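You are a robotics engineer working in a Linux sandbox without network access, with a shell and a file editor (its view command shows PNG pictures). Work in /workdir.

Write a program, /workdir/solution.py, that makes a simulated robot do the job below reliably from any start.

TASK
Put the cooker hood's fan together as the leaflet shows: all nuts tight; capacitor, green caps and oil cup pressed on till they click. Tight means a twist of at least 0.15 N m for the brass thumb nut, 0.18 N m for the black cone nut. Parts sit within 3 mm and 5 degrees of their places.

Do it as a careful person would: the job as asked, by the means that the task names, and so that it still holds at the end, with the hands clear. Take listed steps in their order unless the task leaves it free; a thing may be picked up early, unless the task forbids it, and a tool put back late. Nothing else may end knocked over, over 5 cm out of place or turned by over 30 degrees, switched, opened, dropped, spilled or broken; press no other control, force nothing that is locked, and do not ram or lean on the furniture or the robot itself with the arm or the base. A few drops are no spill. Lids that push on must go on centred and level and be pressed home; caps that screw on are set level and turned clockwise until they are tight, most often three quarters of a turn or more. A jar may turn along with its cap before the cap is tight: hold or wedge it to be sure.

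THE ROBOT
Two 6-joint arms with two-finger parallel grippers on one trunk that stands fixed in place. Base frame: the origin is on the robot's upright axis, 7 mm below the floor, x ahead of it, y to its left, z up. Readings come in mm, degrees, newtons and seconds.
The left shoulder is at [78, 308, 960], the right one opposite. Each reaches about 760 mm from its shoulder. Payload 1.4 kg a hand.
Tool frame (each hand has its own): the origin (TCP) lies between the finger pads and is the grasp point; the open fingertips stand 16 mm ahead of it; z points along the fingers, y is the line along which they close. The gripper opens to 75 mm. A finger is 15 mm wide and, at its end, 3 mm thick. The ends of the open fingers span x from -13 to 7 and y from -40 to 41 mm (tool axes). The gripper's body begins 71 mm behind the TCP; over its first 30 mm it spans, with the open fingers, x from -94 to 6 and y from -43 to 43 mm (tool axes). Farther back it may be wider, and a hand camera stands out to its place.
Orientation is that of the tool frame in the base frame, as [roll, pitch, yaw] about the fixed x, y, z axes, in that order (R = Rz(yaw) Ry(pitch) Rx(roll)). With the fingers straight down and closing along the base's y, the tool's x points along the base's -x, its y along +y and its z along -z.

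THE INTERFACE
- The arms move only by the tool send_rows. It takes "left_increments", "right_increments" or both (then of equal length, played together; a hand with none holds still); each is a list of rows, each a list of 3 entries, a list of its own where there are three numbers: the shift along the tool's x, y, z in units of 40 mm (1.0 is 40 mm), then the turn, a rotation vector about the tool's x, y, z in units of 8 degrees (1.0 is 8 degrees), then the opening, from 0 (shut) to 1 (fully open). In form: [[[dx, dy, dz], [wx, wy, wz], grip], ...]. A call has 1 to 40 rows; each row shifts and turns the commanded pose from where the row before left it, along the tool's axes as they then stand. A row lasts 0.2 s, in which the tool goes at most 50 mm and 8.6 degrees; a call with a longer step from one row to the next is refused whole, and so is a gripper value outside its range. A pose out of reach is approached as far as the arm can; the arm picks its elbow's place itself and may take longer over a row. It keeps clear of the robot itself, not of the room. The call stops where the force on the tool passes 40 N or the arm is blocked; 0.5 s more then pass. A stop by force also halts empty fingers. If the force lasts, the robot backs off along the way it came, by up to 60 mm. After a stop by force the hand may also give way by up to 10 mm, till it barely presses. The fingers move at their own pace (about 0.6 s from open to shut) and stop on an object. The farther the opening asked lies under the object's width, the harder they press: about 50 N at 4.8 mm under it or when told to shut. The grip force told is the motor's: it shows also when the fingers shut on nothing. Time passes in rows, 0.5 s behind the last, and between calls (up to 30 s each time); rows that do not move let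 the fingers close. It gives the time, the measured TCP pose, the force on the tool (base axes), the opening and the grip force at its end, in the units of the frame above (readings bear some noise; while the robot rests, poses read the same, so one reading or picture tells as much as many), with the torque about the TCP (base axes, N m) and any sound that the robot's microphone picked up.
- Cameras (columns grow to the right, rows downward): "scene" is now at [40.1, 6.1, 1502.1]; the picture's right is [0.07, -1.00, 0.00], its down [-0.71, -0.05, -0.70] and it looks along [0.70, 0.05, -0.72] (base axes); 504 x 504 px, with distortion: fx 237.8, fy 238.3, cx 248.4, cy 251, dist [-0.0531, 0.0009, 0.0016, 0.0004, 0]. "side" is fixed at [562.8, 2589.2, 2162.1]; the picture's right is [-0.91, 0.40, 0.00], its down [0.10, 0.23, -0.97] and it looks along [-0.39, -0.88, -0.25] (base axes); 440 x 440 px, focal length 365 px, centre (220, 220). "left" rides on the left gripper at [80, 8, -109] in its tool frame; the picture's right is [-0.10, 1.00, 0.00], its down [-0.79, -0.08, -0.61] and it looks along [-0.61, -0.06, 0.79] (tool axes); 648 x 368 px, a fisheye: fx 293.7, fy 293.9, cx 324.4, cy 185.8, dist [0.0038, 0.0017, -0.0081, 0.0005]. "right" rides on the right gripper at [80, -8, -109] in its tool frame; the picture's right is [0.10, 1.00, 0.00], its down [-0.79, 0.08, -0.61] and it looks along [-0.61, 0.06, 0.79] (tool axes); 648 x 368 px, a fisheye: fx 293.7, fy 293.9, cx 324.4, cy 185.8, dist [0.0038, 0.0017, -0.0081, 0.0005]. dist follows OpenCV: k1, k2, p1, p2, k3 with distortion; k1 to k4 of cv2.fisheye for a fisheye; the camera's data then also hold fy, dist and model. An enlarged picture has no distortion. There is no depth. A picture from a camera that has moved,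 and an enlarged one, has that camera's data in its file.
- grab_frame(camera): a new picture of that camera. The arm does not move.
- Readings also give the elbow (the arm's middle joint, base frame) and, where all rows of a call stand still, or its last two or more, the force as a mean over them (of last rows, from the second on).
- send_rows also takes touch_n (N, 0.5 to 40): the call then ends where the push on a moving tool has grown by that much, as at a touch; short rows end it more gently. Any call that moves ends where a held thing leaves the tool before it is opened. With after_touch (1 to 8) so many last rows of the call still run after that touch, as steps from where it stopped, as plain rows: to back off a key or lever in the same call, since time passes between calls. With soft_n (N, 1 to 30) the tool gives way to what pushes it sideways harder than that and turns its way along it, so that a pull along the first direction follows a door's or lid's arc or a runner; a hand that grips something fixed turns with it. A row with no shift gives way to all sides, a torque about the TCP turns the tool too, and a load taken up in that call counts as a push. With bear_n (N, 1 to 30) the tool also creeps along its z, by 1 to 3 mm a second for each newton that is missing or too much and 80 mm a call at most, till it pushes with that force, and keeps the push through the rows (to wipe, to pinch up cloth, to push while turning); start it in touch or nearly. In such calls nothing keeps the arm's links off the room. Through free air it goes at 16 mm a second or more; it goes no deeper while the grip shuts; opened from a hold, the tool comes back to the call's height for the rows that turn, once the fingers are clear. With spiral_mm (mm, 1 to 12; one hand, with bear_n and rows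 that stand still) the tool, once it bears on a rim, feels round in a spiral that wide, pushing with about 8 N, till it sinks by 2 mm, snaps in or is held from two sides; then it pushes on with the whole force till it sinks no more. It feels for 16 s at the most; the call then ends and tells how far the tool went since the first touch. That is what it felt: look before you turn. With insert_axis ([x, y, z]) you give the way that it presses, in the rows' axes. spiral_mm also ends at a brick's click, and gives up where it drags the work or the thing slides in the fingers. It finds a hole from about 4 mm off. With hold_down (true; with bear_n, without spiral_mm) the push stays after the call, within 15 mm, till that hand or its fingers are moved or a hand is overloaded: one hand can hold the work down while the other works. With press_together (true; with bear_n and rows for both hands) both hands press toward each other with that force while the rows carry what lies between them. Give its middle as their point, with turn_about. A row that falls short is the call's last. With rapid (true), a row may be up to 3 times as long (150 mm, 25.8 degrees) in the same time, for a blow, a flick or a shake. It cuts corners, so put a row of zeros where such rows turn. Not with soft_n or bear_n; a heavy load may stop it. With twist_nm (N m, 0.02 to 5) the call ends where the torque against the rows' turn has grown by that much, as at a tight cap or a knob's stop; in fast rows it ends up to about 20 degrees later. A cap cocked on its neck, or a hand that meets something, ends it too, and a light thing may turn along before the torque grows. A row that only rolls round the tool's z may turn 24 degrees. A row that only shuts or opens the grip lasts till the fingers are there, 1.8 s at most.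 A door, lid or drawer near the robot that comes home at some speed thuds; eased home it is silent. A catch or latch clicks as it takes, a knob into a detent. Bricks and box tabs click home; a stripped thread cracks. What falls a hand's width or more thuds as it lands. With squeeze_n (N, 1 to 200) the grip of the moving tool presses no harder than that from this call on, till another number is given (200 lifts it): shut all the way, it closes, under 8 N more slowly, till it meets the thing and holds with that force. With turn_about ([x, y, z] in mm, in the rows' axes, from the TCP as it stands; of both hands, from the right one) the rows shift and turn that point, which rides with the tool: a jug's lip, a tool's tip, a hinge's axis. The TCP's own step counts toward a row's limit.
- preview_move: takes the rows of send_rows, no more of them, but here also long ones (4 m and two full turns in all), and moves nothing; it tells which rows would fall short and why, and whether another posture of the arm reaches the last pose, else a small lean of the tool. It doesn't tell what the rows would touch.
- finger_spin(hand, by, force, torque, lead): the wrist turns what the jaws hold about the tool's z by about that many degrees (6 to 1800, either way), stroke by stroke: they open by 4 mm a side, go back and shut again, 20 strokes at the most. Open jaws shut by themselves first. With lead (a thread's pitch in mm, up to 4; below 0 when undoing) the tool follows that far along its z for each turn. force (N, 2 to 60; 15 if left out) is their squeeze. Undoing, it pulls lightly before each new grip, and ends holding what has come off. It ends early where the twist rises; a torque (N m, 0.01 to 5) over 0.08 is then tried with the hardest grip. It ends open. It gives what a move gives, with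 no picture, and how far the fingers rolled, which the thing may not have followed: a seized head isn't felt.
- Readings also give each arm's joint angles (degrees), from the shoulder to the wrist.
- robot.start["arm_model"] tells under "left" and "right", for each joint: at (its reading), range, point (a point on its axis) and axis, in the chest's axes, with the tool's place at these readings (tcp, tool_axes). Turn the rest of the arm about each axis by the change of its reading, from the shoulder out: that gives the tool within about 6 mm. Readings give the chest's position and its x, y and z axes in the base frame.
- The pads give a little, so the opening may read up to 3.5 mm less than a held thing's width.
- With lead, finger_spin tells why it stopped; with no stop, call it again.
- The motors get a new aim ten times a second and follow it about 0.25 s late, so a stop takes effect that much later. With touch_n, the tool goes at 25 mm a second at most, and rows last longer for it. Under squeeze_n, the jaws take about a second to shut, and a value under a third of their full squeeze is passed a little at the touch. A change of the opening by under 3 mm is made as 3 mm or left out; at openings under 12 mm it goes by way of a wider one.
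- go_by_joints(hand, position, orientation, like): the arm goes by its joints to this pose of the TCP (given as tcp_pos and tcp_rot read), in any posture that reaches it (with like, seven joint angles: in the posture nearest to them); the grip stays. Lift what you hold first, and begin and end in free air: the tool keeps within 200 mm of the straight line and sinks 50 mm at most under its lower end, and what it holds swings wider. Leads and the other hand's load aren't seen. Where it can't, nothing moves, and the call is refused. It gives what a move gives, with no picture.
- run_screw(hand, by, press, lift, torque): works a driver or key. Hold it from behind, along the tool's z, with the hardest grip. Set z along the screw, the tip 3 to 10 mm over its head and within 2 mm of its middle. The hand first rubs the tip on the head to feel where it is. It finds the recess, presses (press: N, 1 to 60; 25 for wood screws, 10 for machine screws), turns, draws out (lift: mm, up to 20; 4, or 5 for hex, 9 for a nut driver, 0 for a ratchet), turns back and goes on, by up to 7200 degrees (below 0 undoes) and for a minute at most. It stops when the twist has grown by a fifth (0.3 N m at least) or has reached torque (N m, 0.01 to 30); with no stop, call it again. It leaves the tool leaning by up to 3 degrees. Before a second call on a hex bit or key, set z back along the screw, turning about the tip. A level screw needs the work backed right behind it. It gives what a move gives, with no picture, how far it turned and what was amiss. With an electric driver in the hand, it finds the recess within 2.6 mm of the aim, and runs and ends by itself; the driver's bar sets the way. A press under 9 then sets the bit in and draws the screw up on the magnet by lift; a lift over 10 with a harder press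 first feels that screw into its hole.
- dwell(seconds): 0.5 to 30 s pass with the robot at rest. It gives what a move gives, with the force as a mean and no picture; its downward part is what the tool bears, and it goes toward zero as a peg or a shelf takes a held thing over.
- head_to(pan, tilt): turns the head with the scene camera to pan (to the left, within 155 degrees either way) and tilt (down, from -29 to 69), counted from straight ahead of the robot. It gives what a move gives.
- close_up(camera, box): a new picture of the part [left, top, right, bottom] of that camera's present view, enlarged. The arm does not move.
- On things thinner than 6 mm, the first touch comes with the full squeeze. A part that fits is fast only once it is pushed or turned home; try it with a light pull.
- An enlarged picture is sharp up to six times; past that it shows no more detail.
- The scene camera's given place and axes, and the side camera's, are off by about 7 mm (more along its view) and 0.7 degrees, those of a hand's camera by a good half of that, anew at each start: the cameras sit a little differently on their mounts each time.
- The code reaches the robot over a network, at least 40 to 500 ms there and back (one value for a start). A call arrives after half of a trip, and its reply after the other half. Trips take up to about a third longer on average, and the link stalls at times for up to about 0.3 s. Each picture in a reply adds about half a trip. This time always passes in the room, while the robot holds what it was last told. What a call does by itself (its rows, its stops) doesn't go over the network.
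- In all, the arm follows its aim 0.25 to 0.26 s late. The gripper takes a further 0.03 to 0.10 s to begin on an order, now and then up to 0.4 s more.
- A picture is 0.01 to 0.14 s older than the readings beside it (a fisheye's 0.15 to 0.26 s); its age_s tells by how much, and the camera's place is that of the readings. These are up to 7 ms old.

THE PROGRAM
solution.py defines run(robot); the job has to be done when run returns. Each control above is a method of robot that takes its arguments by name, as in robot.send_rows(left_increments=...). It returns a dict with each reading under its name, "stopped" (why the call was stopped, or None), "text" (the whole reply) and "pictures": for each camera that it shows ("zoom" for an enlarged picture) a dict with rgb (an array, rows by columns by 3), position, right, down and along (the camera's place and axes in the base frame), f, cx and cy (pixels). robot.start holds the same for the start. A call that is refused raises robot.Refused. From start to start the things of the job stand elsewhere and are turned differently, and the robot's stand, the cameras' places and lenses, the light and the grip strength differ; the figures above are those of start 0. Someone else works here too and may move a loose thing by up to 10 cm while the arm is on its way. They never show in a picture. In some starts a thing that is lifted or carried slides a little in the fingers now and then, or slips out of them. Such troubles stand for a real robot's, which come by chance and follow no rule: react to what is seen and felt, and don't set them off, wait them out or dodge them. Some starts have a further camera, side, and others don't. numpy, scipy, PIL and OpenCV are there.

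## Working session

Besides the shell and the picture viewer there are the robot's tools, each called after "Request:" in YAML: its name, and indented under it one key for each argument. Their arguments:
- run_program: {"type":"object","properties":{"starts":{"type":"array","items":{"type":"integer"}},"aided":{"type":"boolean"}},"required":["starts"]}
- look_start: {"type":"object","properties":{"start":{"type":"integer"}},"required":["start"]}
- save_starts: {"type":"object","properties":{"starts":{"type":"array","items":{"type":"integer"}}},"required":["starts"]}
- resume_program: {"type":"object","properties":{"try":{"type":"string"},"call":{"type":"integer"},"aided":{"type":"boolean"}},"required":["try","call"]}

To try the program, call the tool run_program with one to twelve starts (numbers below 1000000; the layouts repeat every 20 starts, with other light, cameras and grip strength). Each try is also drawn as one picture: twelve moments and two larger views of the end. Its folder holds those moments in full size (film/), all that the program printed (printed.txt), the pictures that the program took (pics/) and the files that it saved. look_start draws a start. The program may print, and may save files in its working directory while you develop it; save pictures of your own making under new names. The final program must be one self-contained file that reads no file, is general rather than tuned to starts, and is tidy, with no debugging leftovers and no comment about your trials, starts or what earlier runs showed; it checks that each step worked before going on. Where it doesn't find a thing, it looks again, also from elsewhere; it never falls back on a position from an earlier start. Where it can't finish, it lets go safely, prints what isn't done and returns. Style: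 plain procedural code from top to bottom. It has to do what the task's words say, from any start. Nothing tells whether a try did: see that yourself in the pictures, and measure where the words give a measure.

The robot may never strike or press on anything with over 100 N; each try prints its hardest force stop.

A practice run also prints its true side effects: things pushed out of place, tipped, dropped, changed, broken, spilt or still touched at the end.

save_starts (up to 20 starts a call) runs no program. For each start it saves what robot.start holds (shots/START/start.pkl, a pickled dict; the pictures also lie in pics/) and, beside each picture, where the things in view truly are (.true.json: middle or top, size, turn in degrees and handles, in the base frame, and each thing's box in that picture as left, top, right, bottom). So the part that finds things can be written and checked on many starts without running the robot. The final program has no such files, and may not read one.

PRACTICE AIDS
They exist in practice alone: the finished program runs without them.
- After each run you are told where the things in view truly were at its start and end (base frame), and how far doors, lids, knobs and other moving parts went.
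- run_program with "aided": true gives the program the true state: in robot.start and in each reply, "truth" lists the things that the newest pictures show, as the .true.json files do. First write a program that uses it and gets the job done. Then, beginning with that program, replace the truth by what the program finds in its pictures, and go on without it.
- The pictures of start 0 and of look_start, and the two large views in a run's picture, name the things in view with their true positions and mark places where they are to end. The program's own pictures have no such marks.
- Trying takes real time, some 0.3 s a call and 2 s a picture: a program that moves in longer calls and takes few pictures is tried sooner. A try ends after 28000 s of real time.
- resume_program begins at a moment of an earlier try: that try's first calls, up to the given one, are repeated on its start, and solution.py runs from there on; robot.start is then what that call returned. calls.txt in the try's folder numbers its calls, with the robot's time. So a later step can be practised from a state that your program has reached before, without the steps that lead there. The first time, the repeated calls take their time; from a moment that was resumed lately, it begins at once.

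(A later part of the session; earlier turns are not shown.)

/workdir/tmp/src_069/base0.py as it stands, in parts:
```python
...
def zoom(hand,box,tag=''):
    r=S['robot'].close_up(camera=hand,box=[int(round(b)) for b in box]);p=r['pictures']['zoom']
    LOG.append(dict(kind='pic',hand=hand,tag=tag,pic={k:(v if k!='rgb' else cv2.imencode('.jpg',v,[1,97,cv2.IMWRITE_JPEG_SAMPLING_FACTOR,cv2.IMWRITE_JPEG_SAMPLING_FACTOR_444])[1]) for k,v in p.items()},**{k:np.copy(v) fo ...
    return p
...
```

Request:
run_program:
  starts: [282,284,286,287,288,289,290,291,292,295,296,305]

```text
start 282: the program ran to its end; ended at 2420 s after 1386 calls; force stops 0; side effects: none; picture: runs/069_start282/film.png
truly, at the start (base frame, mm): fan back plate middle [557.0, 152.0, 813.0], turned -89.0 degrees; fan motor middle [390.0, -98.0, 795.0], turned 30.0 degrees; rubber mount middle [433.0, 353.0, 764.0], turned -106.0 degrees; rubber mount middle [378.0, 271.0, 754.0], turned 160.0 degrees; rubber mount middle [536.0, 435.0, 764.0], turned 45.0 degrees; white shaft spacer middle [522.0, -152.0, 764.0], turned 67.0 degrees; fan impeller middle [639.0, -59.0, 779.0], turned -102.0 degrees; fan housing middle [534.0, 592.0, 819.0], turned -177.0 degrees; grease guard middle [709.0, -239.0, 779.0], turned 132.0 degrees; brass thumb nut middle [392.0, 624.0, 757.0], turned -51.0 degrees; brass thumb nut middle [476.0, 436.0, 767.0], turned -39.0 degrees; brass thumb nut middle [584.0, 440.0, 767.0], turned -74.0 degrees; black cone nut middle [522.0, -96.0, 773.0], turned -18.0 degrees; green push cap middle [424.0, 401.0, 767.0], turned 93.0 degrees; green push cap middle [400.0, 319.0, 767.0], turned -104.0 degrees; green push cap middle [650.0, 370.0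, 767.0], turned 34.0 degrees
truly, at the end (base frame, mm): fan back plate middle [473.0, 123.0, 813.0], turned -87.0 degrees; fan motor middle [465.0, 136.0, 809.0], turned 33.0 degrees; rubber mount middle [439.0, 175.0, 766.0], turned -138.0 degrees; rubber mount middle [535.0, 126.0, 766.0], turned 85.0 degrees; rubber mount middle [444.0, 68.0, 766.0], turned -58.0 degrees; white shaft spacer middle [473.0, 123.0, 812.0], turned 110.0 degrees; fan impeller middle [473.0, 122.0, 839.0], turned -82.0 degrees; fan housing middle [471.0, 122.0, 821.0], turned -87.0 degrees; grease guard middle [472.0, 122.0, 895.0], turned 172.0 degrees; brass thumb nut middle [535.0, 126.0, 785.0], turned -158.0 degrees; brass thumb nut middle [439.0, 175.0, 785.0], turned -52.0 degrees; brass thumb nut middle [444.0, 68.0, 785.0], turned -109.0 degrees; black cone nut middle [473.0, 123.0, 851.0], turned -26.0 degrees; green push cap middle [503.0, 218.0, 878.0], turned 20.0 degrees; green push cap middle [511.0, 31.0, 878.0], turned -131.0 degrees; brown oil cup middle [472.0, 122.0, 916.0], turned -138.0 degrees
All parts are on. The thumb nuts and the cone nut took 0.37, 0.33, 0.31, 0.35 N m.
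All push fits clicked.

start 284: the program ran to its end; ended at 2609 s after 1112 calls; force stops 0; side effects: none; picture: runs/069_start284/film.png
truly, at the start (base frame, mm): fan back plate middle [502.0, 215.0, 795.0], turned -79.0 degrees; fan motor middle [458.0, -35.0, 777.0], turned -78.0 degrees; rubber mount middle [292.0, 313.0, 736.0], turned -115.0 degrees; rubber mount middle [279.0, 372.0, 736.0], turned 106.0 degrees; rubber mount middle [306.0, 464.0, 746.0], turned -78.0 degrees; white shaft spacer middle [415.0, -289.0, 736.0], turned -166.0 degrees; fan impeller middle [626.0, 11.0, 761.0], turned -78.0 degrees; fan housing middle [454.0, 565.0, 801.0], turned -78.0 degrees; grease guard middle [704.0, -121.0, 761.0], turned 97.0 degrees; brass thumb nut middle [295.0, 517.0, 749.0], turned -78.0 degrees; brass thumb nut middle [284.0, 568.0, 749.0], turned -78.0 degrees; brass thumb nut middle [274.0, 619.0, 749.0], turned -78.0 degrees; black cone nut middle [427.0, -154.0, 755.0], turned 32.0 degrees; green push cap middle [365.0, 369.0, 749.0], turned 93.0 degrees; green push cap middle [479.0, 338.0, 739.0], turned -5.0 degrees; green push cap middle [452.0, 433.0, 749.0], turned 52.0 degrees
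truly, at the end (base frame, mm): fan back plate middle [425.0, 177.0, 795.0], turned -78.0 degrees; fan motor middle [440.0, 181.0, 791.0], turned -78.0 degrees; rubber mount middle [384.0, 223.0, 748.0], turned -180.0 degrees; rubber mount middle [486.0, 190.0, 748.0], turned 107.0 degrees; rubber mount middle [405.0, 119.0, 748.0], turned -133.0 degrees; white shaft spacer middle [424.0, 178.0, 794.0], turned -127.0 degrees; fan impeller middle [424.0, 178.0, 821.0], turned -85.0 degrees; fan housing middle [423.0, 177.0, 803.0], turned -78.0 degrees; grease guard middle [424.0, 177.0, 877.0], turned 138.0 degrees; brass thumb nut middle [406.0, 118.0, 767.0], turned 56.0 degrees; brass thumb nut middle [384.0, 223.0, 767.0], turned -168.0 degrees; brass thumb nut middle [486.0, 190.0, 767.0], turned -161.0 degrees; black cone nut middle [424.0, 178.0, 833.0], turned 47.0 degrees; green push cap middle [478.0, 92.0, 860.0], turned 26.0 degrees; green push cap middle [439.0, 276.0, 860.0], turned -134.0 degrees; brown oil cup middle [424.0, 177.0, 898.0], turned 49.0 degrees
All parts are on. The thumb nuts and the cone nut took 0.37, 0.25, 0.59, 0.46 N m.
All push fits clicked.

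start 286: the program ran to its end; ended at 2619 s after 1186 calls; force stops 0; side effects: none; picture: runs/069_start286/film.png
truly, at the start (base frame, mm): fan back plate middle [511.0, 120.0, 800.0], turned -76.0 degrees; fan motor middle [456.0, -118.0, 781.0], turned -166.0 degrees; rubber mount middle [513.0, 301.0, 751.0], turned -32.0 degrees; rubber mount middle [326.0, 294.0, 751.0], turned 155.0 degrees; rubber mount middle [282.0, 481.0, 751.0], turned 30.0 degrees; white shaft spacer middle [585.0, -364.0, 741.0], turned 141.0 degrees; fan impeller middle [613.0, -70.0, 766.0], turned -74.0 degrees; fan housing middle [474.0, 522.0, 806.0], turned 101.0 degrees; grease guard middle [721.0, -310.0, 763.0], turned -110.0 degrees; brass thumb nut middle [256.0, 577.0, 744.0], turned 87.0 degrees; brass thumb nut middle [282.0, 424.0, 754.0], turned -48.0 degrees; brass thumb nut middle [355.0, 365.0, 754.0], turned 156.0 degrees; black cone nut middle [518.0, -283.0, 760.0], turned 15.0 degrees; green push cap middle [262.0, 233.0, 744.0], turned 159.0 degrees; green push cap middle [566.0, 349.0, 754.0], turned -141.0 degrees; green push cap middle [489.0, 359.0, 754.0], turned 142.0 degrees
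truly, at the end (base frame, mm): fan back plate middle [406.0, 74.0, 800.0], turned -77.0 degrees; fan motor middle [421.0, 78.0, 795.0], turned -77.0 degrees; rubber mount middle [364.0, 119.0, 753.0], turned 125.0 degrees; rubber mount middle [466.0, 89.0, 753.0], turned -102.0 degrees; white shaft spacer middle [406.0, 74.0, 799.0], turned -143.0 degrees; fan impeller middle [405.0, 74.0, 826.0], turned -69.0 degrees; fan housing middle [403.0, 75.0, 808.0], turned -77.0 degrees; grease guard middle [405.0, 74.0, 882.0], turned -115.0 degrees; brass thumb nut middle [466.0, 89.0, 772.0], turned -8.0 degrees; brass thumb nut middle [363.0, 120.0, 772.0], turned 172.0 degrees; brass thumb nut middle [388.0, 15.0, 772.0], turned 13.0 degrees; black cone nut middle [406.0, 74.0, 838.0], turned 37.0 degrees; green push cap middle [460.0, -9.0, 864.0], turned -178.0 degrees; green push cap middle [308.0, 51.0, 864.0], turned 170.0 degrees; green push cap middle [417.0, 174.0, 864.0], turned 92.0 degrees; brown oil cup middle [405.0, 74.0, 903.0], turned -65.0 degrees
All parts are on. The thumb nuts and the cone nut took 0.25, 0.42, 0.46, 0.61 N m.
All push fits clicked.

start 287: the program ran to its end; ended at 2405 s after 1344 calls; force stops 0; side effects: none; picture: runs/069_start287/film.png
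truly, at the start (base frame, mm): fan back plate middle [581.0, -62.0, 799.0], turned -99.0 degrees; fan motor middle [464.0, -303.0, 781.0], turned -45.0 degrees; rubber mount middle [417.0, 285.0, 744.0], turned 85.0 degrees; rubber mount middle [423.0, 113.0, 750.0], turned 141.0 degrees; rubber mount middle [475.0, 286.0, 750.0], turned 176.0 degrees; white shaft spacer middle [360.0, -454.0, 744.0], turned -75.0 degrees; fan impeller middle [629.0, -284.0, 765.0], turned -94.0 degrees; fan housing middle [621.0, 288.0, 805.0], turned -94.0 degrees; grease guard middle [619.0, -484.0, 765.0], turned 102.0 degrees; brass thumb nut middle [462.0, 437.0, 744.0], turned -92.0 degrees; brass thumb nut middle [474.0, 350.0, 753.0], turned 131.0 degrees; brass thumb nut middle [531.0, 453.0, 743.0], turned -22.0 degrees; black cone nut middle [502.0, -536.0, 754.0], turned -41.0 degrees; green push cap middle [453.0, 199.0, 753.0], turned -71.0 degrees; green push cap middle [408.0, 183.0, 743.0], turned 53.0 degrees; brown oil cup middle [412.0, -532.0, 754.0], turned -107.0 degrees
truly, at the end (base frame, mm): fan back plate middle [482.0, -40.0, 799.0], turned -96.0 degrees; fan motor middle [475.0, -26.0, 795.0], turned 24.0 degrees; rubber mount middle [456.0, 17.0, 752.0], turned -53.0 degrees; rubber mount middle [543.0, -47.0, 752.0], turned 112.0 degrees; rubber mount middle [446.0, -90.0, 752.0], turned 93.0 degrees; white shaft spacer middle [481.0, -40.0, 798.0], turned 78.0 degrees; fan impeller middle [481.0, -40.0, 825.0], turned -55.0 degrees; fan housing middle [480.0, -39.0, 807.0], turned -96.0 degrees; grease guard middle [481.0, -40.0, 881.0], turned 156.0 degrees; brass thumb nut middle [543.0, -46.0, 771.0], turned 135.0 degrees; brass thumb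 nut middle [456.0, 17.0, 771.0], turned 21.0 degrees; brass thumb nut middle [445.0, -90.0, 771.0], turned -124.0 degrees; black cone nut middle [481.0, -40.0, 837.0], turned 7.0 degrees; green push cap middle [525.0, 50.0, 864.0], turned -65.0 degrees; green push cap middle [506.0, -137.0, 864.0], turned 15.0 degrees; green push cap middle [382.0, -30.0, 864.0], turned 52.0 degrees
All parts are on. The thumb nuts and the cone nut took 0.47, 0.28, 0.31, 0.58 N m.
All push fits clicked.

start 288: the program ran to its end; ended at 2345 s after 1245 calls; force stops 1, the hardest at 40 N; side effects: none; picture: runs/069_start288/film.png
truly, at the start (base frame, mm): fan back plate middle [521.0, 174.0, 811.0], turned 179.0 degrees; fan motor middle [419.0, -76.0, 792.0], turned -92.0 degrees; rubber mount middle [364.0, 300.0, 752.0], turned -126.0 degrees; rubber mount middle [630.0, 329.0, 762.0], turned -10.0 degrees; rubber mount middle [405.0, 453.0, 762.0], turned -91.0 degrees; white shaft spacer middle [494.0, -171.0, 762.0], turned 177.0 degrees; fan impeller middle [581.0, -54.0, 777.0], turned 15.0 degrees; fan housing middle [577.0, 561.0, 817.0], turned 75.0 degrees; grease guard middle [492.0, -326.0, 775.0], turned 82.0 degrees; brass thumb nut middle [406.0, 507.0, 765.0], turned -91.0 degrees; brass thumb nut middle [407.0, 559.0, 765.0], turned -91.0 degrees; brass thumb nut middle [393.0, 641.0, 765.0], turned 137.0 degrees; black cone nut middle [434.0, -187.0, 771.0], turned -92.0 degrees; green push cap middle [484.0, 355.0, 765.0], turned -91.0 degrees; green push cap middle [366.0, 584.0, 755.0], turned 47.0 degrees; green push cap middle [676.0, 329.0, 765.0], turned -121.0 degrees
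truly, at the end (base frame, mm): fan back plate middle [439.0, 143.0, 811.0], turned 174.0 degrees; fan motor middle [453.0, 149.0, 806.0], turned -66.0 degrees; rubber mount middle [433.0, 82.0, 764.0], turned -179.0 degrees; rubber mount middle [388.0, 179.0, 764.0], turned -36.0 degrees; rubber mount middle [495.0, 168.0, 764.0], turned -118.0 degrees; white shaft spacer middle [439.0, 143.0, 809.0], turned -143.0 degrees; fan impeller middle [438.0, 143.0, 836.0], turned 18.0 degrees; fan housing middle [439.0, 145.0, 819.0], turned 174.0 degrees; grease guard middle [439.0, 143.0, 893.0], turned 168.0 degrees; brass thumb nut middle [496.0, 168.0, 782.0], turned -101.0 degrees; brass thumb nut middle [433.0, 81.0, 783.0], turned -4.0 degrees; black cone nut middle [439.0, 143.0, 848.0], turned -91.0 degrees; green push cap middle [529.0, 99.0, 875.0], turned -113.0 degrees; green push cap middle [342.0, 119.0, 875.0], turned 14.0 degrees; green push cap middle [449.0, 242.0, 875.0], turned -143.0 degrees; brown oil cup middle [439.0, 143.0, 913.0], turned 174.0 degrees
All parts are on. The thumb nuts and the cone nut took 0.39, 0.33, 0.36, 0.50 N m.
All push fits clicked.

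start 289: the program ran to its end; ended at 2599 s after 1181 calls; force stops 0; side effects: none; picture: runs/069_start289/film.png
truly, at the start (base frame, mm): fan back plate middle [541.0, 111.0, 809.0], turned -90.0 degrees; fan motor middle [466.0, -127.0, 791.0], turned 175.0 degrees; rubber mount middle [481.0, 274.0, 760.0], turned 2.0 degrees; rubber mount middle [627.0, 320.0, 760.0], turned 33.0 degrees; rubber mount middle [369.0, 365.0, 760.0], turned -85.0 degrees; white shaft spacer middle [395.0, -361.0, 750.0], turned 28.0 degrees; fan impeller middle [639.0, -119.0, 775.0], turned -86.0 degrees; fan housing middle [517.0, 486.0, 815.0], turned -97.0 degrees; grease guard middle [661.0, -324.0, 775.0], turned -145.0 degrees; brass thumb nut middle [364.0, 419.0, 763.0], turned -85.0 degrees; brass thumb nut middle [359.0, 471.0, 763.0], turned -85.0 degrees; brass thumb nut middle [348.0, 589.0, 753.0], turned -74.0 degrees; black cone nut middle [385.0, -254.0, 759.0], turned -118.0 degrees; green push cap middle [539.0, 317.0, 763.0], turned -95.0 degrees; green push cap middle [320.0, 385.0, 753.0], turned -125.0 degrees; green push cap middle [338.0, 239.0, 753.0], turned 159.0 degrees
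truly, at the end (base frame, mm): fan back plate middle [451.0, 81.0, 809.0], turned -83.0 degrees; fan motor middle [445.0, 67.0, 805.0], turned 156.0 degrees; rubber mount middle [427.0, 24.0, 762.0], turned 26.0 degrees; rubber mount middle [513.0, 87.0, 762.0], turned -129.0 degrees; white shaft spacer middle [451.0, 81.0, 808.0], turned 73.0 degrees; fan impeller middle [451.0, 81.0, 835.0], turned -77.0 degrees; fan housing middle [449.0, 80.0, 817.0], turned -83.0 degrees; grease guard middle [451.0, 81.0, 891.0], turned -89.0 degrees; brass thumb nut middle [426.0, 24.0, 781.0], turned -179.0 degrees; brass thumb nut middle [414.0, 130.0, 781.0], turned 111.0 degrees; brass thumb nut middle [512.0, 88.0, 781.0], turned -149.0 degrees; black cone nut middle [451.0, 81.0, 847.0], turned -116.0 degrees; green push cap middle [351.0, 69.0, 873.0], turned -120.0 degrees; green push cap middle [496.0, -9.0, 873.0], turned 121.0 degrees; green push cap middle [473.0, 178.0, 873.0], turned 107.0 degrees; brown oil cup middle [451.0, 81.0, 912.0], turned 165.0 degrees
All parts are on. The thumb nuts and the cone nut took 0.39, 0.56, 0.52, 0.51 N m.
All push fits clicked.

start 290: the program ran to its end; ended at 2484 s after 1383 calls; force stops 0; side effects: none; picture: runs/069_start290/film.png
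truly, at the start (base frame, mm): fan back plate middle [537.0, -28.0, 803.0], turned -100.0 degrees; fan motor middle [352.0, -245.0, 784.0], turned 23.0 degrees; rubber mount middle [362.0, 135.0, 744.0], turned -99.0 degrees; rubber mount middle [366.0, 193.0, 748.0], turned 65.0 degrees; rubber mount middle [530.0, 327.0, 754.0], turned -158.0 degrees; white shaft spacer middle [301.0, -373.0, 744.0], turned 27.0 degrees; fan impeller middle [585.0, -270.0, 769.0], turned -171.0 degrees; fan housing middle [689.0, 355.0, 809.0], turned -175.0 degrees; grease guard middle [576.0, -464.0, 769.0], turned -131.0 degrees; brass thumb nut middle [479.0, 266.0, 757.0], turned 158.0 degrees; brass thumb nut middle [430.0, 456.0, 757.0], turned -138.0 degrees; brass thumb nut middle [526.0, 368.0, 757.0], turned 86.0 degrees; black cone nut middle [359.0, -369.0, 763.0], turned -56.0 degrees; green push cap middle [616.0, 183.0, 757.0], turned -125.0 degrees; green push cap middle [447.0, 221.0, 757.0], turned 50.0 degrees; green push cap middle [519.0, 242.0, 757.0], turned -13.0 degrees
truly, at the end (base frame, mm): fan back plate middle [439.0, -7.0, 803.0], turned -94.0 degrees; fan motor middle [431.0, 7.0, 798.0], turned 26.0 degrees; rubber mount middle [501.0, -11.0, 756.0], turned -120.0 degrees; rubber mount middle [411.0, 49.0, 756.0], turned 39.0 degrees; rubber mount middle [404.0, -58.0, 756.0], turned -168.0 degrees; white shaft spacer middle [439.0, -7.0, 802.0], turned 127.0 degrees; fan impeller middle [438.0, -7.0, 829.0], turned -128.0 degrees; fan housing middle [437.0, -6.0, 811.0], turned -94.0 degrees; grease guard middle [438.0, -8.0, 885.0], turned -79.0 degrees; brass thumb nut middle [412.0, 49.0, 775.0], turned 86.0 degrees; brass thumb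 nut middle [501.0, -11.0, 775.0], turned 160.0 degrees; brass thumb nut middle [405.0, -59.0, 775.0], turned -111.0 degrees; black cone nut middle [438.0, -7.0, 841.0], turned 7.0 degrees; green push cap middle [339.0, -1.0, 867.0], turned -119.0 degrees; green push cap middle [467.0, -103.0, 867.0], turned 17.0 degrees; green push cap middle [479.0, 85.0, 867.0], turned -20.0 degrees
All parts are on. The thumb nuts and the cone nut took 0.21, 0.37, 0.49, 0.36 N m.
All push fits clicked.

start 291: the program ran to its end; ended at 2401 s after 1291 calls; force stops 0; side effects: none; picture: runs/069_start291/film.png
truly, at the start (base frame, mm): fan back plate middle [542.0, -40.0, 800.0], turned -99.0 degrees; fan motor middle [435.0, -270.0, 781.0], turned 13.0 degrees; rubber mount middle [488.0, 137.0, 751.0], turned -62.0 degrees; rubber mount middle [469.0, 191.0, 751.0], turned -40.0 degrees; rubber mount middle [469.0, 246.0, 751.0], turned 125.0 degrees; white shaft spacer middle [445.0, -374.0, 751.0], turned 137.0 degrees; fan impeller middle [616.0, -272.0, 766.0], turned -94.0 degrees; fan housing middle [649.0, 368.0, 806.0], turned -91.0 degrees; grease guard middle [647.0, -471.0, 766.0], turned -7.0 degrees; brass thumb nut middle [467.0, 459.0, 744.0], turned -9.0 degrees; brass thumb nut middle [452.0, 291.0, 754.0], turned -156.0 degrees; brass thumb nut middle [505.0, 381.0, 754.0], turned 171.0 degrees; black cone nut middle [526.0, -392.0, 760.0], turned 108.0 degrees; green push cap middle [623.0, 193.0, 754.0], turned 93.0 degrees; green push cap middle [559.0, 222.0, 754.0], turned 119.0 degrees; green push cap middle [729.0, 198.0, 754.0], turned 121.0 degrees
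truly, at the end (base frame, mm): fan back plate middle [483.0, -28.0, 800.0], turned -94.0 degrees; fan motor middle [475.0, -14.0, 795.0], turned 26.0 degrees; rubber mount middle [448.0, -79.0, 753.0], turned -69.0 degrees; white shaft spacer middle [482.0, -28.0, 799.0], turned -169.0 degrees; fan impeller middle [482.0, -28.0, 826.0], turned -98.0 degrees; fan housing middle [481.0, -28.0, 808.0], turned -94.0 degrees; grease guard middle [482.0, -29.0, 882.0], turned 25.0 degrees; brass thumb nut middle [456.0, 27.0, 772.0], turned -76.0 degrees; brass thumb nut middle [545.0, -32.0, 772.0], turned 170.0 degrees; brass thumb nut middle [449.0, -80.0, 772.0], turned 146.0 degrees; black cone nut middle [482.0, -28.0, 838.0], turned 133.0 degrees; green push cap middle [524.0, 63.0, 864.0], turned 104.0 degrees; green push cap middle [511.0, -124.0, 864.0], turned 85.0 degrees; green push cap middle [383.0, -22.0, 864.0], turned 88.0 degrees; brown oil cup middle [482.0, -29.0, 902.0], turned 175.0 degrees; black capacitor middle [392.0, -113.0, 764.0], turned -93.0 degrees
All parts are on. The thumb nuts and the cone nut took 0.19, 0.23, 0.33, 0.47 N m.
All push fits clicked.

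start 292: the program ran to its end; ended at 2642 s after 1177 calls; force stops 0; side effects: none; picture: runs/069_start292/film.png
truly, at the start (base frame, mm): fan back plate middle [522.0, 198.0, 811.0], turned 13.0 degrees; fan motor middle [458.0, -152.0, 792.0], turned -170.0 degrees; rubber mount middle [429.0, 432.0, 762.0], turned 71.0 degrees; rubber mount middle [294.0, 382.0, 752.0], turned -114.0 degrees; rubber mount middle [347.0, 664.0, 752.0], turned 31.0 degrees; white shaft spacer middle [373.0, 26.0, 752.0], turned -135.0 degrees; fan impeller middle [645.0, -14.0, 777.0], turned -78.0 degrees; fan housing middle [556.0, 573.0, 817.0], turned -164.0 degrees; grease guard middle [737.0, -208.0, 777.0], turned -54.0 degrees; brass thumb nut middle [305.0, 648.0, 755.0], turned 36.0 degrees; brass thumb nut middle [338.0, 533.0, 765.0], turned 42.0 degrees; brass thumb nut middle [272.0, 606.0, 765.0], turned -168.0 degrees; black cone nut middle [446.0, -315.0, 761.0], turned -58.0 degrees; green push cap middle [371.0, 423.0, 765.0], turned 146.0 degrees; green push cap middle [595.0, 407.0, 765.0], turned 154.0 degrees; green push cap middle [389.0, 351.0, 765.0], turned -106.0 degrees
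truly, at the end (base frame, mm): fan back plate middle [439.0, 176.0, 811.0], turned 17.0 degrees; fan motor middle [454.0, 172.0, 806.0], turned -104.0 degrees; rubber mount middle [499.0, 161.0, 764.0], turned 44.0 degrees; rubber mount middle [421.0, 235.0, 764.0], turned -167.0 degrees; rubber mount middle [396.0, 131.0, 764.0], turned -6.0 degrees; white shaft spacer middle [438.0, 175.0, 810.0], turned -78.0 degrees; fan impeller middle [439.0, 176.0, 837.0], turned -64.0 degrees; fan housing middle [440.0, 174.0, 819.0], turned 17.0 degrees; grease guard middle [438.0, 176.0, 893.0], turned 15.0 degrees; brass thumb nut middle [397.0, 131.0, 783.0], turned -24.0 degrees; brass thumb nut middle [500.0, 161.0, 783.0], turned -45.0 degrees; brass thumb nut middle [422.0, 235.0, 783.0], turned 66.0 degrees; black cone nut middle [439.0, 175.0, 849.0], turned -49.0 degrees; green push cap middle [520.0, 235.0, 875.0], turned 120.0 degrees; green push cap middle [468.0, 80.0, 875.0], turned 95.0 degrees; green push cap middle [339.0, 182.0, 875.0], turned -131.0 degrees
All parts are on. The thumb nuts and the cone nut took 0.40, 0.34, 0.55, 0.41 N m.
All push fits clicked.

start 295: the program ran to its end; ended at 3150 s after 1456 calls; force stops 0; side effects: none; picture: runs/069_start295/film.png
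truly, at the start (base frame, mm): fan back plate middle [542.0, 205.0, 806.0], turned -81.0 degrees; fan motor middle [455.0, -21.0, 788.0], turned 163.0 degrees; rubber mount middle [488.0, 371.0, 757.0], turned 83.0 degrees; rubber mount middle [342.0, 405.0, 757.0], turned -81.0 degrees; rubber mount middle [335.0, 452.0, 757.0], turned -81.0 degrees; white shaft spacer middle [485.0, -141.0, 757.0], turned 131.0 degrees; fan impeller middle [651.0, -73.0, 772.0], turned 109.0 degrees; fan housing middle [483.0, 510.0, 812.0], turned -81.0 degrees; grease guard middle [692.0, -259.0, 770.0], turned -118.0 degrees; brass thumb nut middle [319.0, 501.0, 760.0], turned 165.0 degrees; brass thumb nut middle [389.0, 652.0, 760.0], turned -62.0 degrees; brass thumb nut middle [295.0, 652.0, 751.0], turned 103.0 degrees; black cone nut middle [392.0, -197.0, 756.0], turned -151.0 degrees; green push cap middle [650.0, 402.0, 749.0], turned 82.0 degrees; green push cap middle [294.0, 431.0, 750.0], turned -29.0 degrees; green push cap middle [528.0, 344.0, 749.0], turned -160.0 degrees
truly, at the end (base frame, mm): fan back plate middle [441.0, 172.0, 806.0], turned -81.0 degrees; fan motor middle [434.0, 158.0, 802.0], turned 158.0 degrees; rubber mount middle [418.0, 115.0, 759.0], turned 32.0 degrees; rubber mount middle [401.0, 221.0, 759.0], turned -75.0 degrees; rubber mount middle [501.0, 181.0, 759.0], turned -46.0 degrees; white shaft spacer middle [440.0, 172.0, 805.0], turned 138.0 degrees; fan impeller middle [440.0, 172.0, 832.0], turned 121.0 degrees; fan housing middle [439.0, 172.0, 814.0], turned -82.0 degrees; grease guard middle [441.0, 172.0, 888.0], turned -60.0 degrees; brass thumb nut middle [402.0, 220.0, 778.0], turned 52.0 degrees; brass thumb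 nut middle [418.0, 114.0, 778.0], turned -88.0 degrees; brass thumb nut middle [502.0, 181.0, 778.0], turned 46.0 degrees; black cone nut middle [440.0, 172.0, 844.0], turned -124.0 degrees; green push cap middle [489.0, 84.0, 870.0], turned -125.0 degrees; green push cap middle [461.0, 270.0, 870.0], turned -29.0 degrees; brown oil cup middle [441.0, 172.0, 909.0], turned -143.0 degrees
All parts are on. The thumb nuts and the cone nut took 0.42, 0.24, 0.43, 0.44 N m.
All push fits clicked.

start 296: the program ran to its end; ended at 2192 s after 1157 calls; force stops 0; side effects: none; picture: runs/069_start296/film.png
truly, at the start (base frame, mm): fan back plate middle [614.0, 119.0, 798.0], turned 176.0 degrees; fan motor middle [401.0, -122.0, 780.0], turned 14.0 degrees; rubber mount middle [410.0, 255.0, 739.0], turned -114.0 degrees; rubber mount middle [656.0, 293.0, 749.0], turned 126.0 degrees; rubber mount middle [457.0, 399.0, 749.0], turned -92.0 degrees; white shaft spacer middle [456.0, -335.0, 749.0], turned 109.0 degrees; fan impeller middle [605.0, -143.0, 764.0], turned 167.0 degrees; fan housing middle [644.0, 496.0, 804.0], turned 129.0 degrees; grease guard middle [704.0, -336.0, 761.0], turned 17.0 degrees; brass thumb nut middle [459.0, 453.0, 752.0], turned -92.0 degrees; brass thumb nut middle [461.0, 545.0, 752.0], turned 25.0 degrees; brass thumb nut middle [460.0, 609.0, 742.0], turned 100.0 degrees; black cone nut middle [441.0, -246.0, 758.0], turned 71.0 degrees; green push cap middle [420.0, 423.0, 742.0], turned 72.0 degrees; green push cap middle [449.0, 312.0, 752.0], turned -84.0 degrees; green push cap middle [704.0, 272.0, 752.0], turned 51.0 degrees
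truly, at the end (base frame, mm): fan back plate middle [505.0, 96.0, 798.0], turned 170.0 degrees; fan motor middle [492.0, 105.0, 794.0], turned 50.0 degrees; rubber mount middle [495.0, 35.0, 751.0], turned -168.0 degrees; rubber mount middle [456.0, 135.0, 751.0], turned 95.0 degrees; rubber mount middle [562.0, 117.0, 751.0], turned -125.0 degrees; white shaft spacer middle [504.0, 96.0, 797.0], turned 133.0 degrees; fan impeller middle [504.0, 95.0, 824.0], turned 172.0 degrees; fan housing middle [505.0, 98.0, 806.0], turned 170.0 degrees; grease guard middle [504.0, 97.0, 880.0], turned 72.0 degrees; brass thumb nut middle [495.0, 35.0, 770.0], turned 110.0 degrees; brass thumb nut middle [563.0, 118.0, 770.0], turned -1.0 degrees; black cone nut middle [504.0, 95.0, 836.0], turned 90.0 degrees; green push cap middle [407.0, 78.0, 862.0], turned 47.0 degrees; green push cap middle [592.0, 47.0, 862.0], turned -106.0 degrees; green push cap middle [521.0, 195.0, 862.0], turned 40.0 degrees; brown oil cup middle [504.0, 97.0, 901.0], turned 47.0 degrees
All parts are on. The thumb nuts and the cone nut took 0.39, 0.23, 0.47, 0.45 N m.
All push fits clicked.

start 305: the program ran to its end; ended at 2324 s after 1198 calls; force stops 0; side effects: none; picture: runs/069_start305/film.png
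truly, at the start (base frame, mm): fan back plate middle [427.0, 80.0, 799.0], turned 100.0 degrees; fan motor middle [375.0, -165.0, 780.0], turned -81.0 degrees; rubber mount middle [179.0, 528.0, 740.0], turned 58.0 degrees; rubber mount middle [293.0, 225.0, 750.0], turned -69.0 degrees; rubber mount middle [275.0, 390.0, 750.0], turned 38.0 degrees; white shaft spacer middle [399.0, -352.0, 750.0], turned -63.0 degrees; fan impeller middle [547.0, -102.0, 765.0], turned -83.0 degrees; fan housing middle [444.0, 504.0, 805.0], turned 4.0 degrees; grease guard middle [663.0, -328.0, 761.0], turned -171.0 degrees; brass thumb nut middle [259.0, 539.0, 743.0], turned -57.0 degrees; brass thumb nut middle [236.0, 436.0, 753.0], turned -82.0 degrees; brass thumb nut middle [297.0, 469.0, 753.0], turned -120.0 degrees; black cone nut middle [333.0, -290.0, 759.0], turned 166.0 degrees; green push cap middle [581.0, 257.0, 741.0], turned 89.0 degrees; green push cap middle [323.0, 278.0, 753.0], turned 114.0 degrees; green push cap middle [450.0, 292.0, 753.0], turned 19.0 degrees
truly, at the end (base frame, mm): fan back plate middle [407.0, 69.0, 799.0], turned 100.0 degrees; fan motor middle [411.0, 84.0, 794.0], turned -20.0 degrees; rubber mount middle [345.0, 59.0, 752.0], turned -151.0 degrees; rubber mount middle [427.0, 127.0, 752.0], turned 2.0 degrees; rubber mount middle [446.0, 21.0, 752.0], turned -61.0 degrees; white shaft spacer middle [406.0, 70.0, 798.0], turned -1.0 degrees; fan impeller middle [405.0, 69.0, 825.0], turned -56.0 degrees; fan housing middle [408.0, 70.0, 807.0], turned 100.0 degrees; grease guard middle [406.0, 69.0, 881.0], turned -122.0 degrees; brass thumb nut middle [447.0, 22.0, 771.0], turned 162.0 degrees; brass thumb nut middle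 [346.0, 58.0, 771.0], turned 165.0 degrees; brass thumb nut middle [428.0, 127.0, 771.0], turned 28.0 degrees; black cone nut middle [406.0, 69.0, 837.0], turned 170.0 degrees; green push cap middle [505.0, 87.0, 863.0], turned -57.0 degrees; green push cap middle [357.0, 156.0, 863.0], turned 76.0 degrees; green push cap middle [390.0, -29.0, 863.0], turned -43.0 degrees
All parts are on. The thumb nuts and the cone nut took 0.38, 0.34, 0.27, 0.67 N m.
All push fits clicked.
```

```bash
cd /workdir; cmp solution.py runs/069_start305/solution.py && echo same; python3 - <<'EOF'
import glob,cv2,numpy as np,json
tiles=[]
for d in sorted(glob.glob('/workdir/runs/069_*')):
    calls=[l.split() for l in open(d+'/calls.txt') if l[0].isdigit()]
    stops=[(c[0],c[1]) for c,n in zip(calls[2:],calls[3:]) if c[-1]==n[-1]=='go_by_joints']
    print(d[-3:],stops)
    fs=sorted(glob.glob(d+'/pics/*zoom.png'),key=lambda f:int(f.split('/')[-1].split('_')[0]))
    im=cv2.resize(cv2.imread(fs[-2])[::-1,::-1],(400,400),interpolation=cv2.INTER_AREA)
    cv2.putText(im,d[-3:],(8,390),0,0.9,(255,255,255),2);tiles.append(im)
cv2.imwrite('/workdir/tmp/end069.png',np.vstack([np.hstack(tiles[i:i+4]) for i in (0,4,8)]))
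EOF
```

```text
same
282 []
284 []
286 []
287 []
288 [('800', '1613.8')]
289 []
290 [('1197', '2245.3')]
291 [('378', '589.8'), ('1211', '2299.5')]
292 [('1091', '2474.4')]
295 []
296 []
305 []
```

View /workdir/tmp/end069.png

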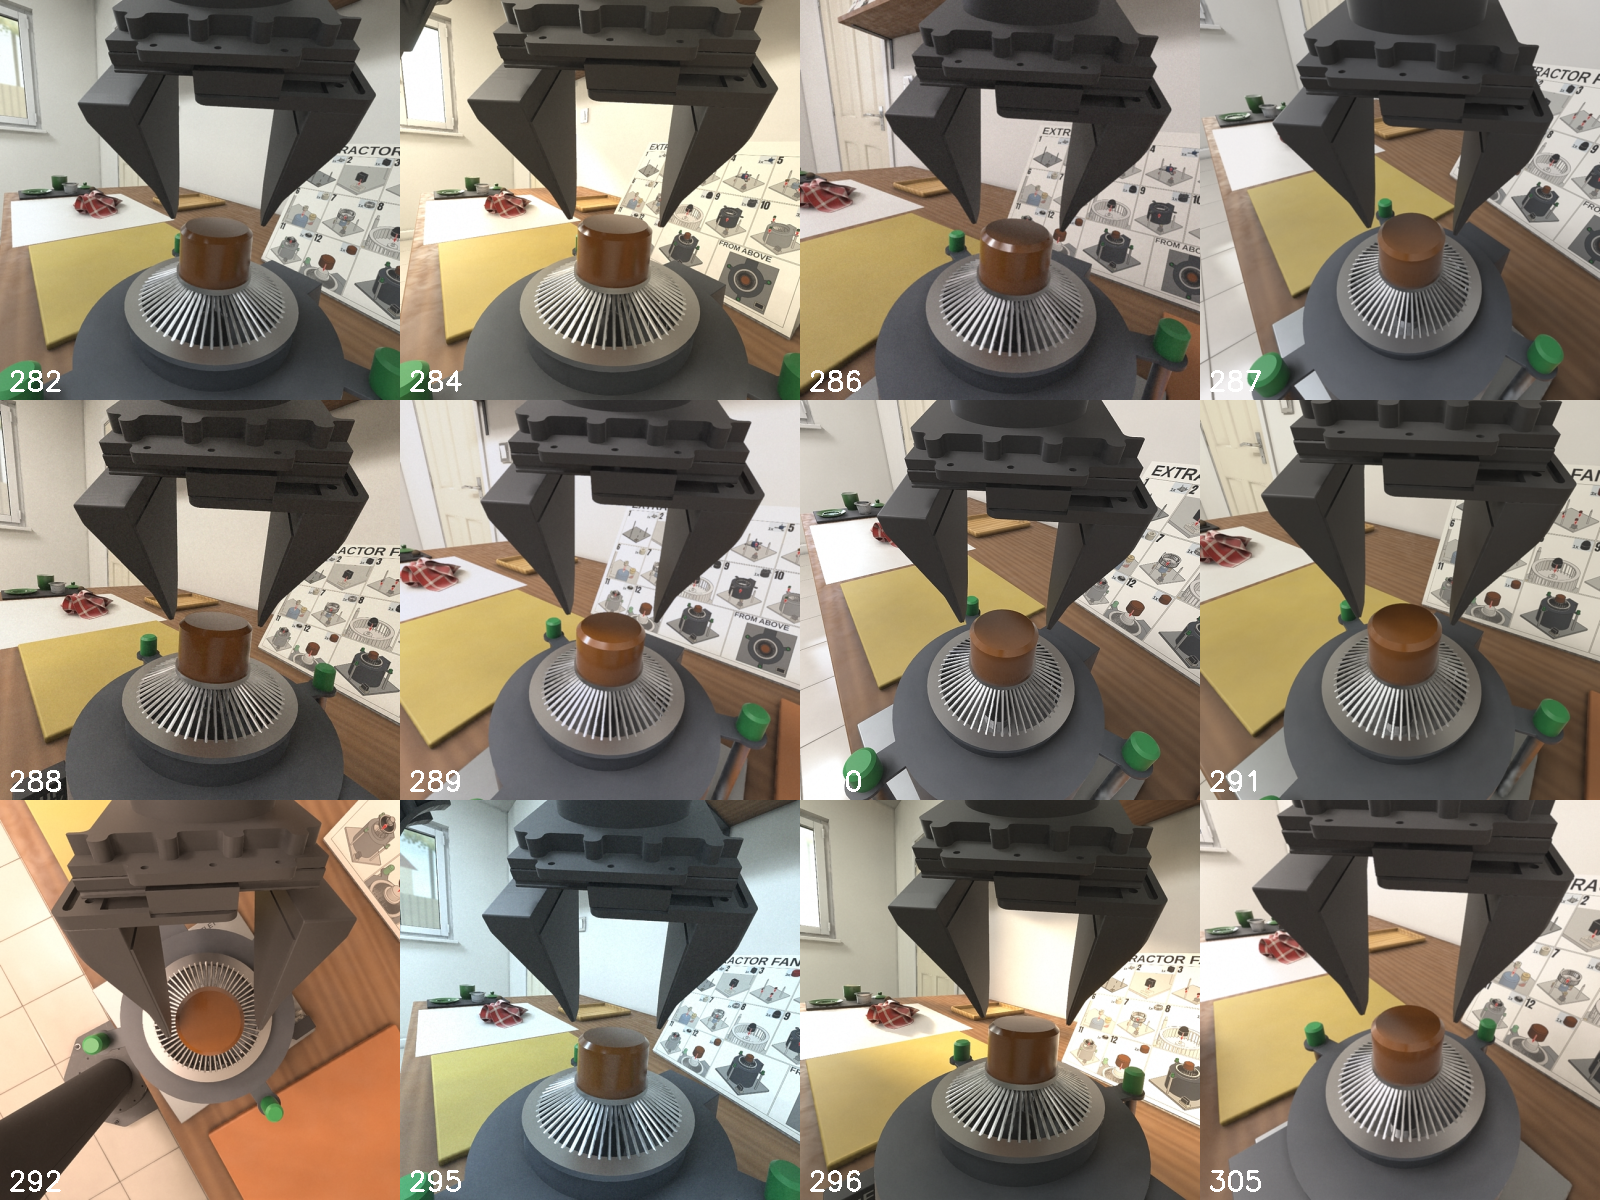

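```bash
cd /workdir; python3 - <<'EOF'
import glob,cv2,numpy as np
rows=[]
for s,at in ((288,800),(290,1197),(291,378),(291,1211),(292,1091)):
    d='/workdir/runs/069_start%d'%s
    calls=[l.split() for l in open(d+'/calls.txt') if l[0].isdigit()]
    k=sum(c[-1]=='close_up' and int(c[0])<at for c in calls)
    print(s,[(c[1],c[-1][:4]) for c in calls[at-7:at+5]])
    fs=sorted(glob.glob(d+'/pics/*zoom.png'),key=lambda f:int(f.split('/')[-1].split('_')[0]))
    row=[]
    for i in range(k-2,k+4):
        im=cv2.resize(cv2.imread(fs[i])[::-1,::-1],(240,240),interpolation=cv2.INTER_AREA)
        cv2.putText(im,'%d %s'%(s,'before' if i<k else 'after'),(4,232),0,0.6,(255,255,255),2);row.append(im)
    rows.append(np.hstack(row))
cv2.imwrite('/workdir/tmp/stops069.png',np.vstack(rows))
EOF
```

```text
288 [('1603.2', 'clos'), ('1607.9', 'send'), ('1608.1', 'clos'), ('1610.5', 'send'), ('1611.7', 'send'), ('1612.9', 'send'), ('1613.8', 'go_b'), ('1614.6', 'go_b'), ('1615.7', 'send'), ('1616.8', 'send'), ('1617.0', 'clos'), ('1618.2', 'send')]
290 [('2238.2', 'send'), ('2239.4', 'send'), ('2240.4', 'send'), ('2242.8', 'send'), ('2242.9', 'clos'), ('2244.5', 'send'), ('2245.3', 'go_b'), ('2246.2', 'go_b'), ('2247.4', 'send'), ('2249.9', 'send'), ('2250.0', 'clos'), ('2256.0', 'send')]
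291 [('584.6', 'send'), ('585.6', 'send'), ('585.7', 'clos'), ('587.1', 'send'), ('587.2', 'clos'), ('589.0', 'send'), ('589.8', 'go_b'), ('590.7', 'go_b'), ('591.9', 'send'), ('594.7', 'send'), ('594.8', 'clos'), ('599.0', 'send')]
291 [('2293.2', 'send'), ('2294.2', 'send'), ('2295.3', 'send'), ('2296.5', 'send'), ('2296.6', 'clos'), ('2298.6', 'send'), ('2299.5', 'go_b'), ('2300.3', 'go_b'), ('2301.8', 'send'), ('2304.3', 'send'), ('2304.4', 'clos'), ('2308.7', 'send')]
292 [('2465.1', 'send'), ('2466.4', 'send'), ('2466.9', 'clos'), ('2470.0', 'send'), ('2470.4', 'clos'), ('2473.3', 'send'), ('2474.4', 'go_b'), ('2475.5', 'go_b'), ('2477.2', 'send'), ('2480.6', 'send'), ('2481.0', 'clos'), ('2485.1', 'send')]
```

View /workdir/tmp/stops069.png

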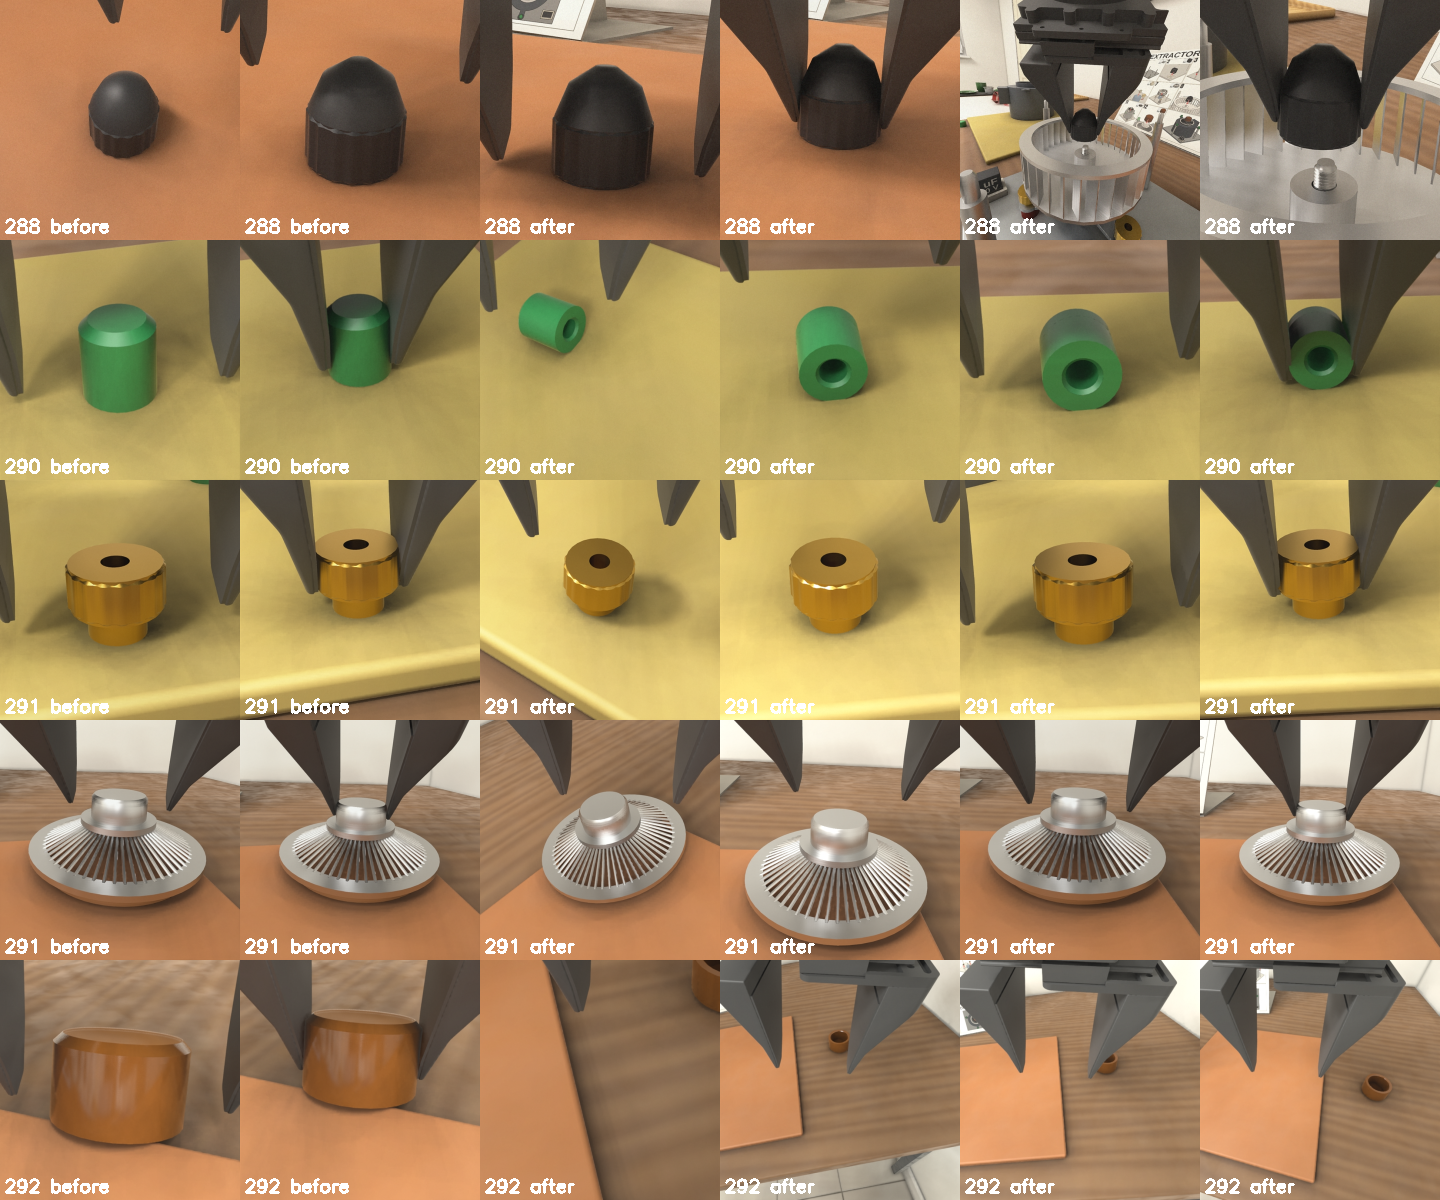

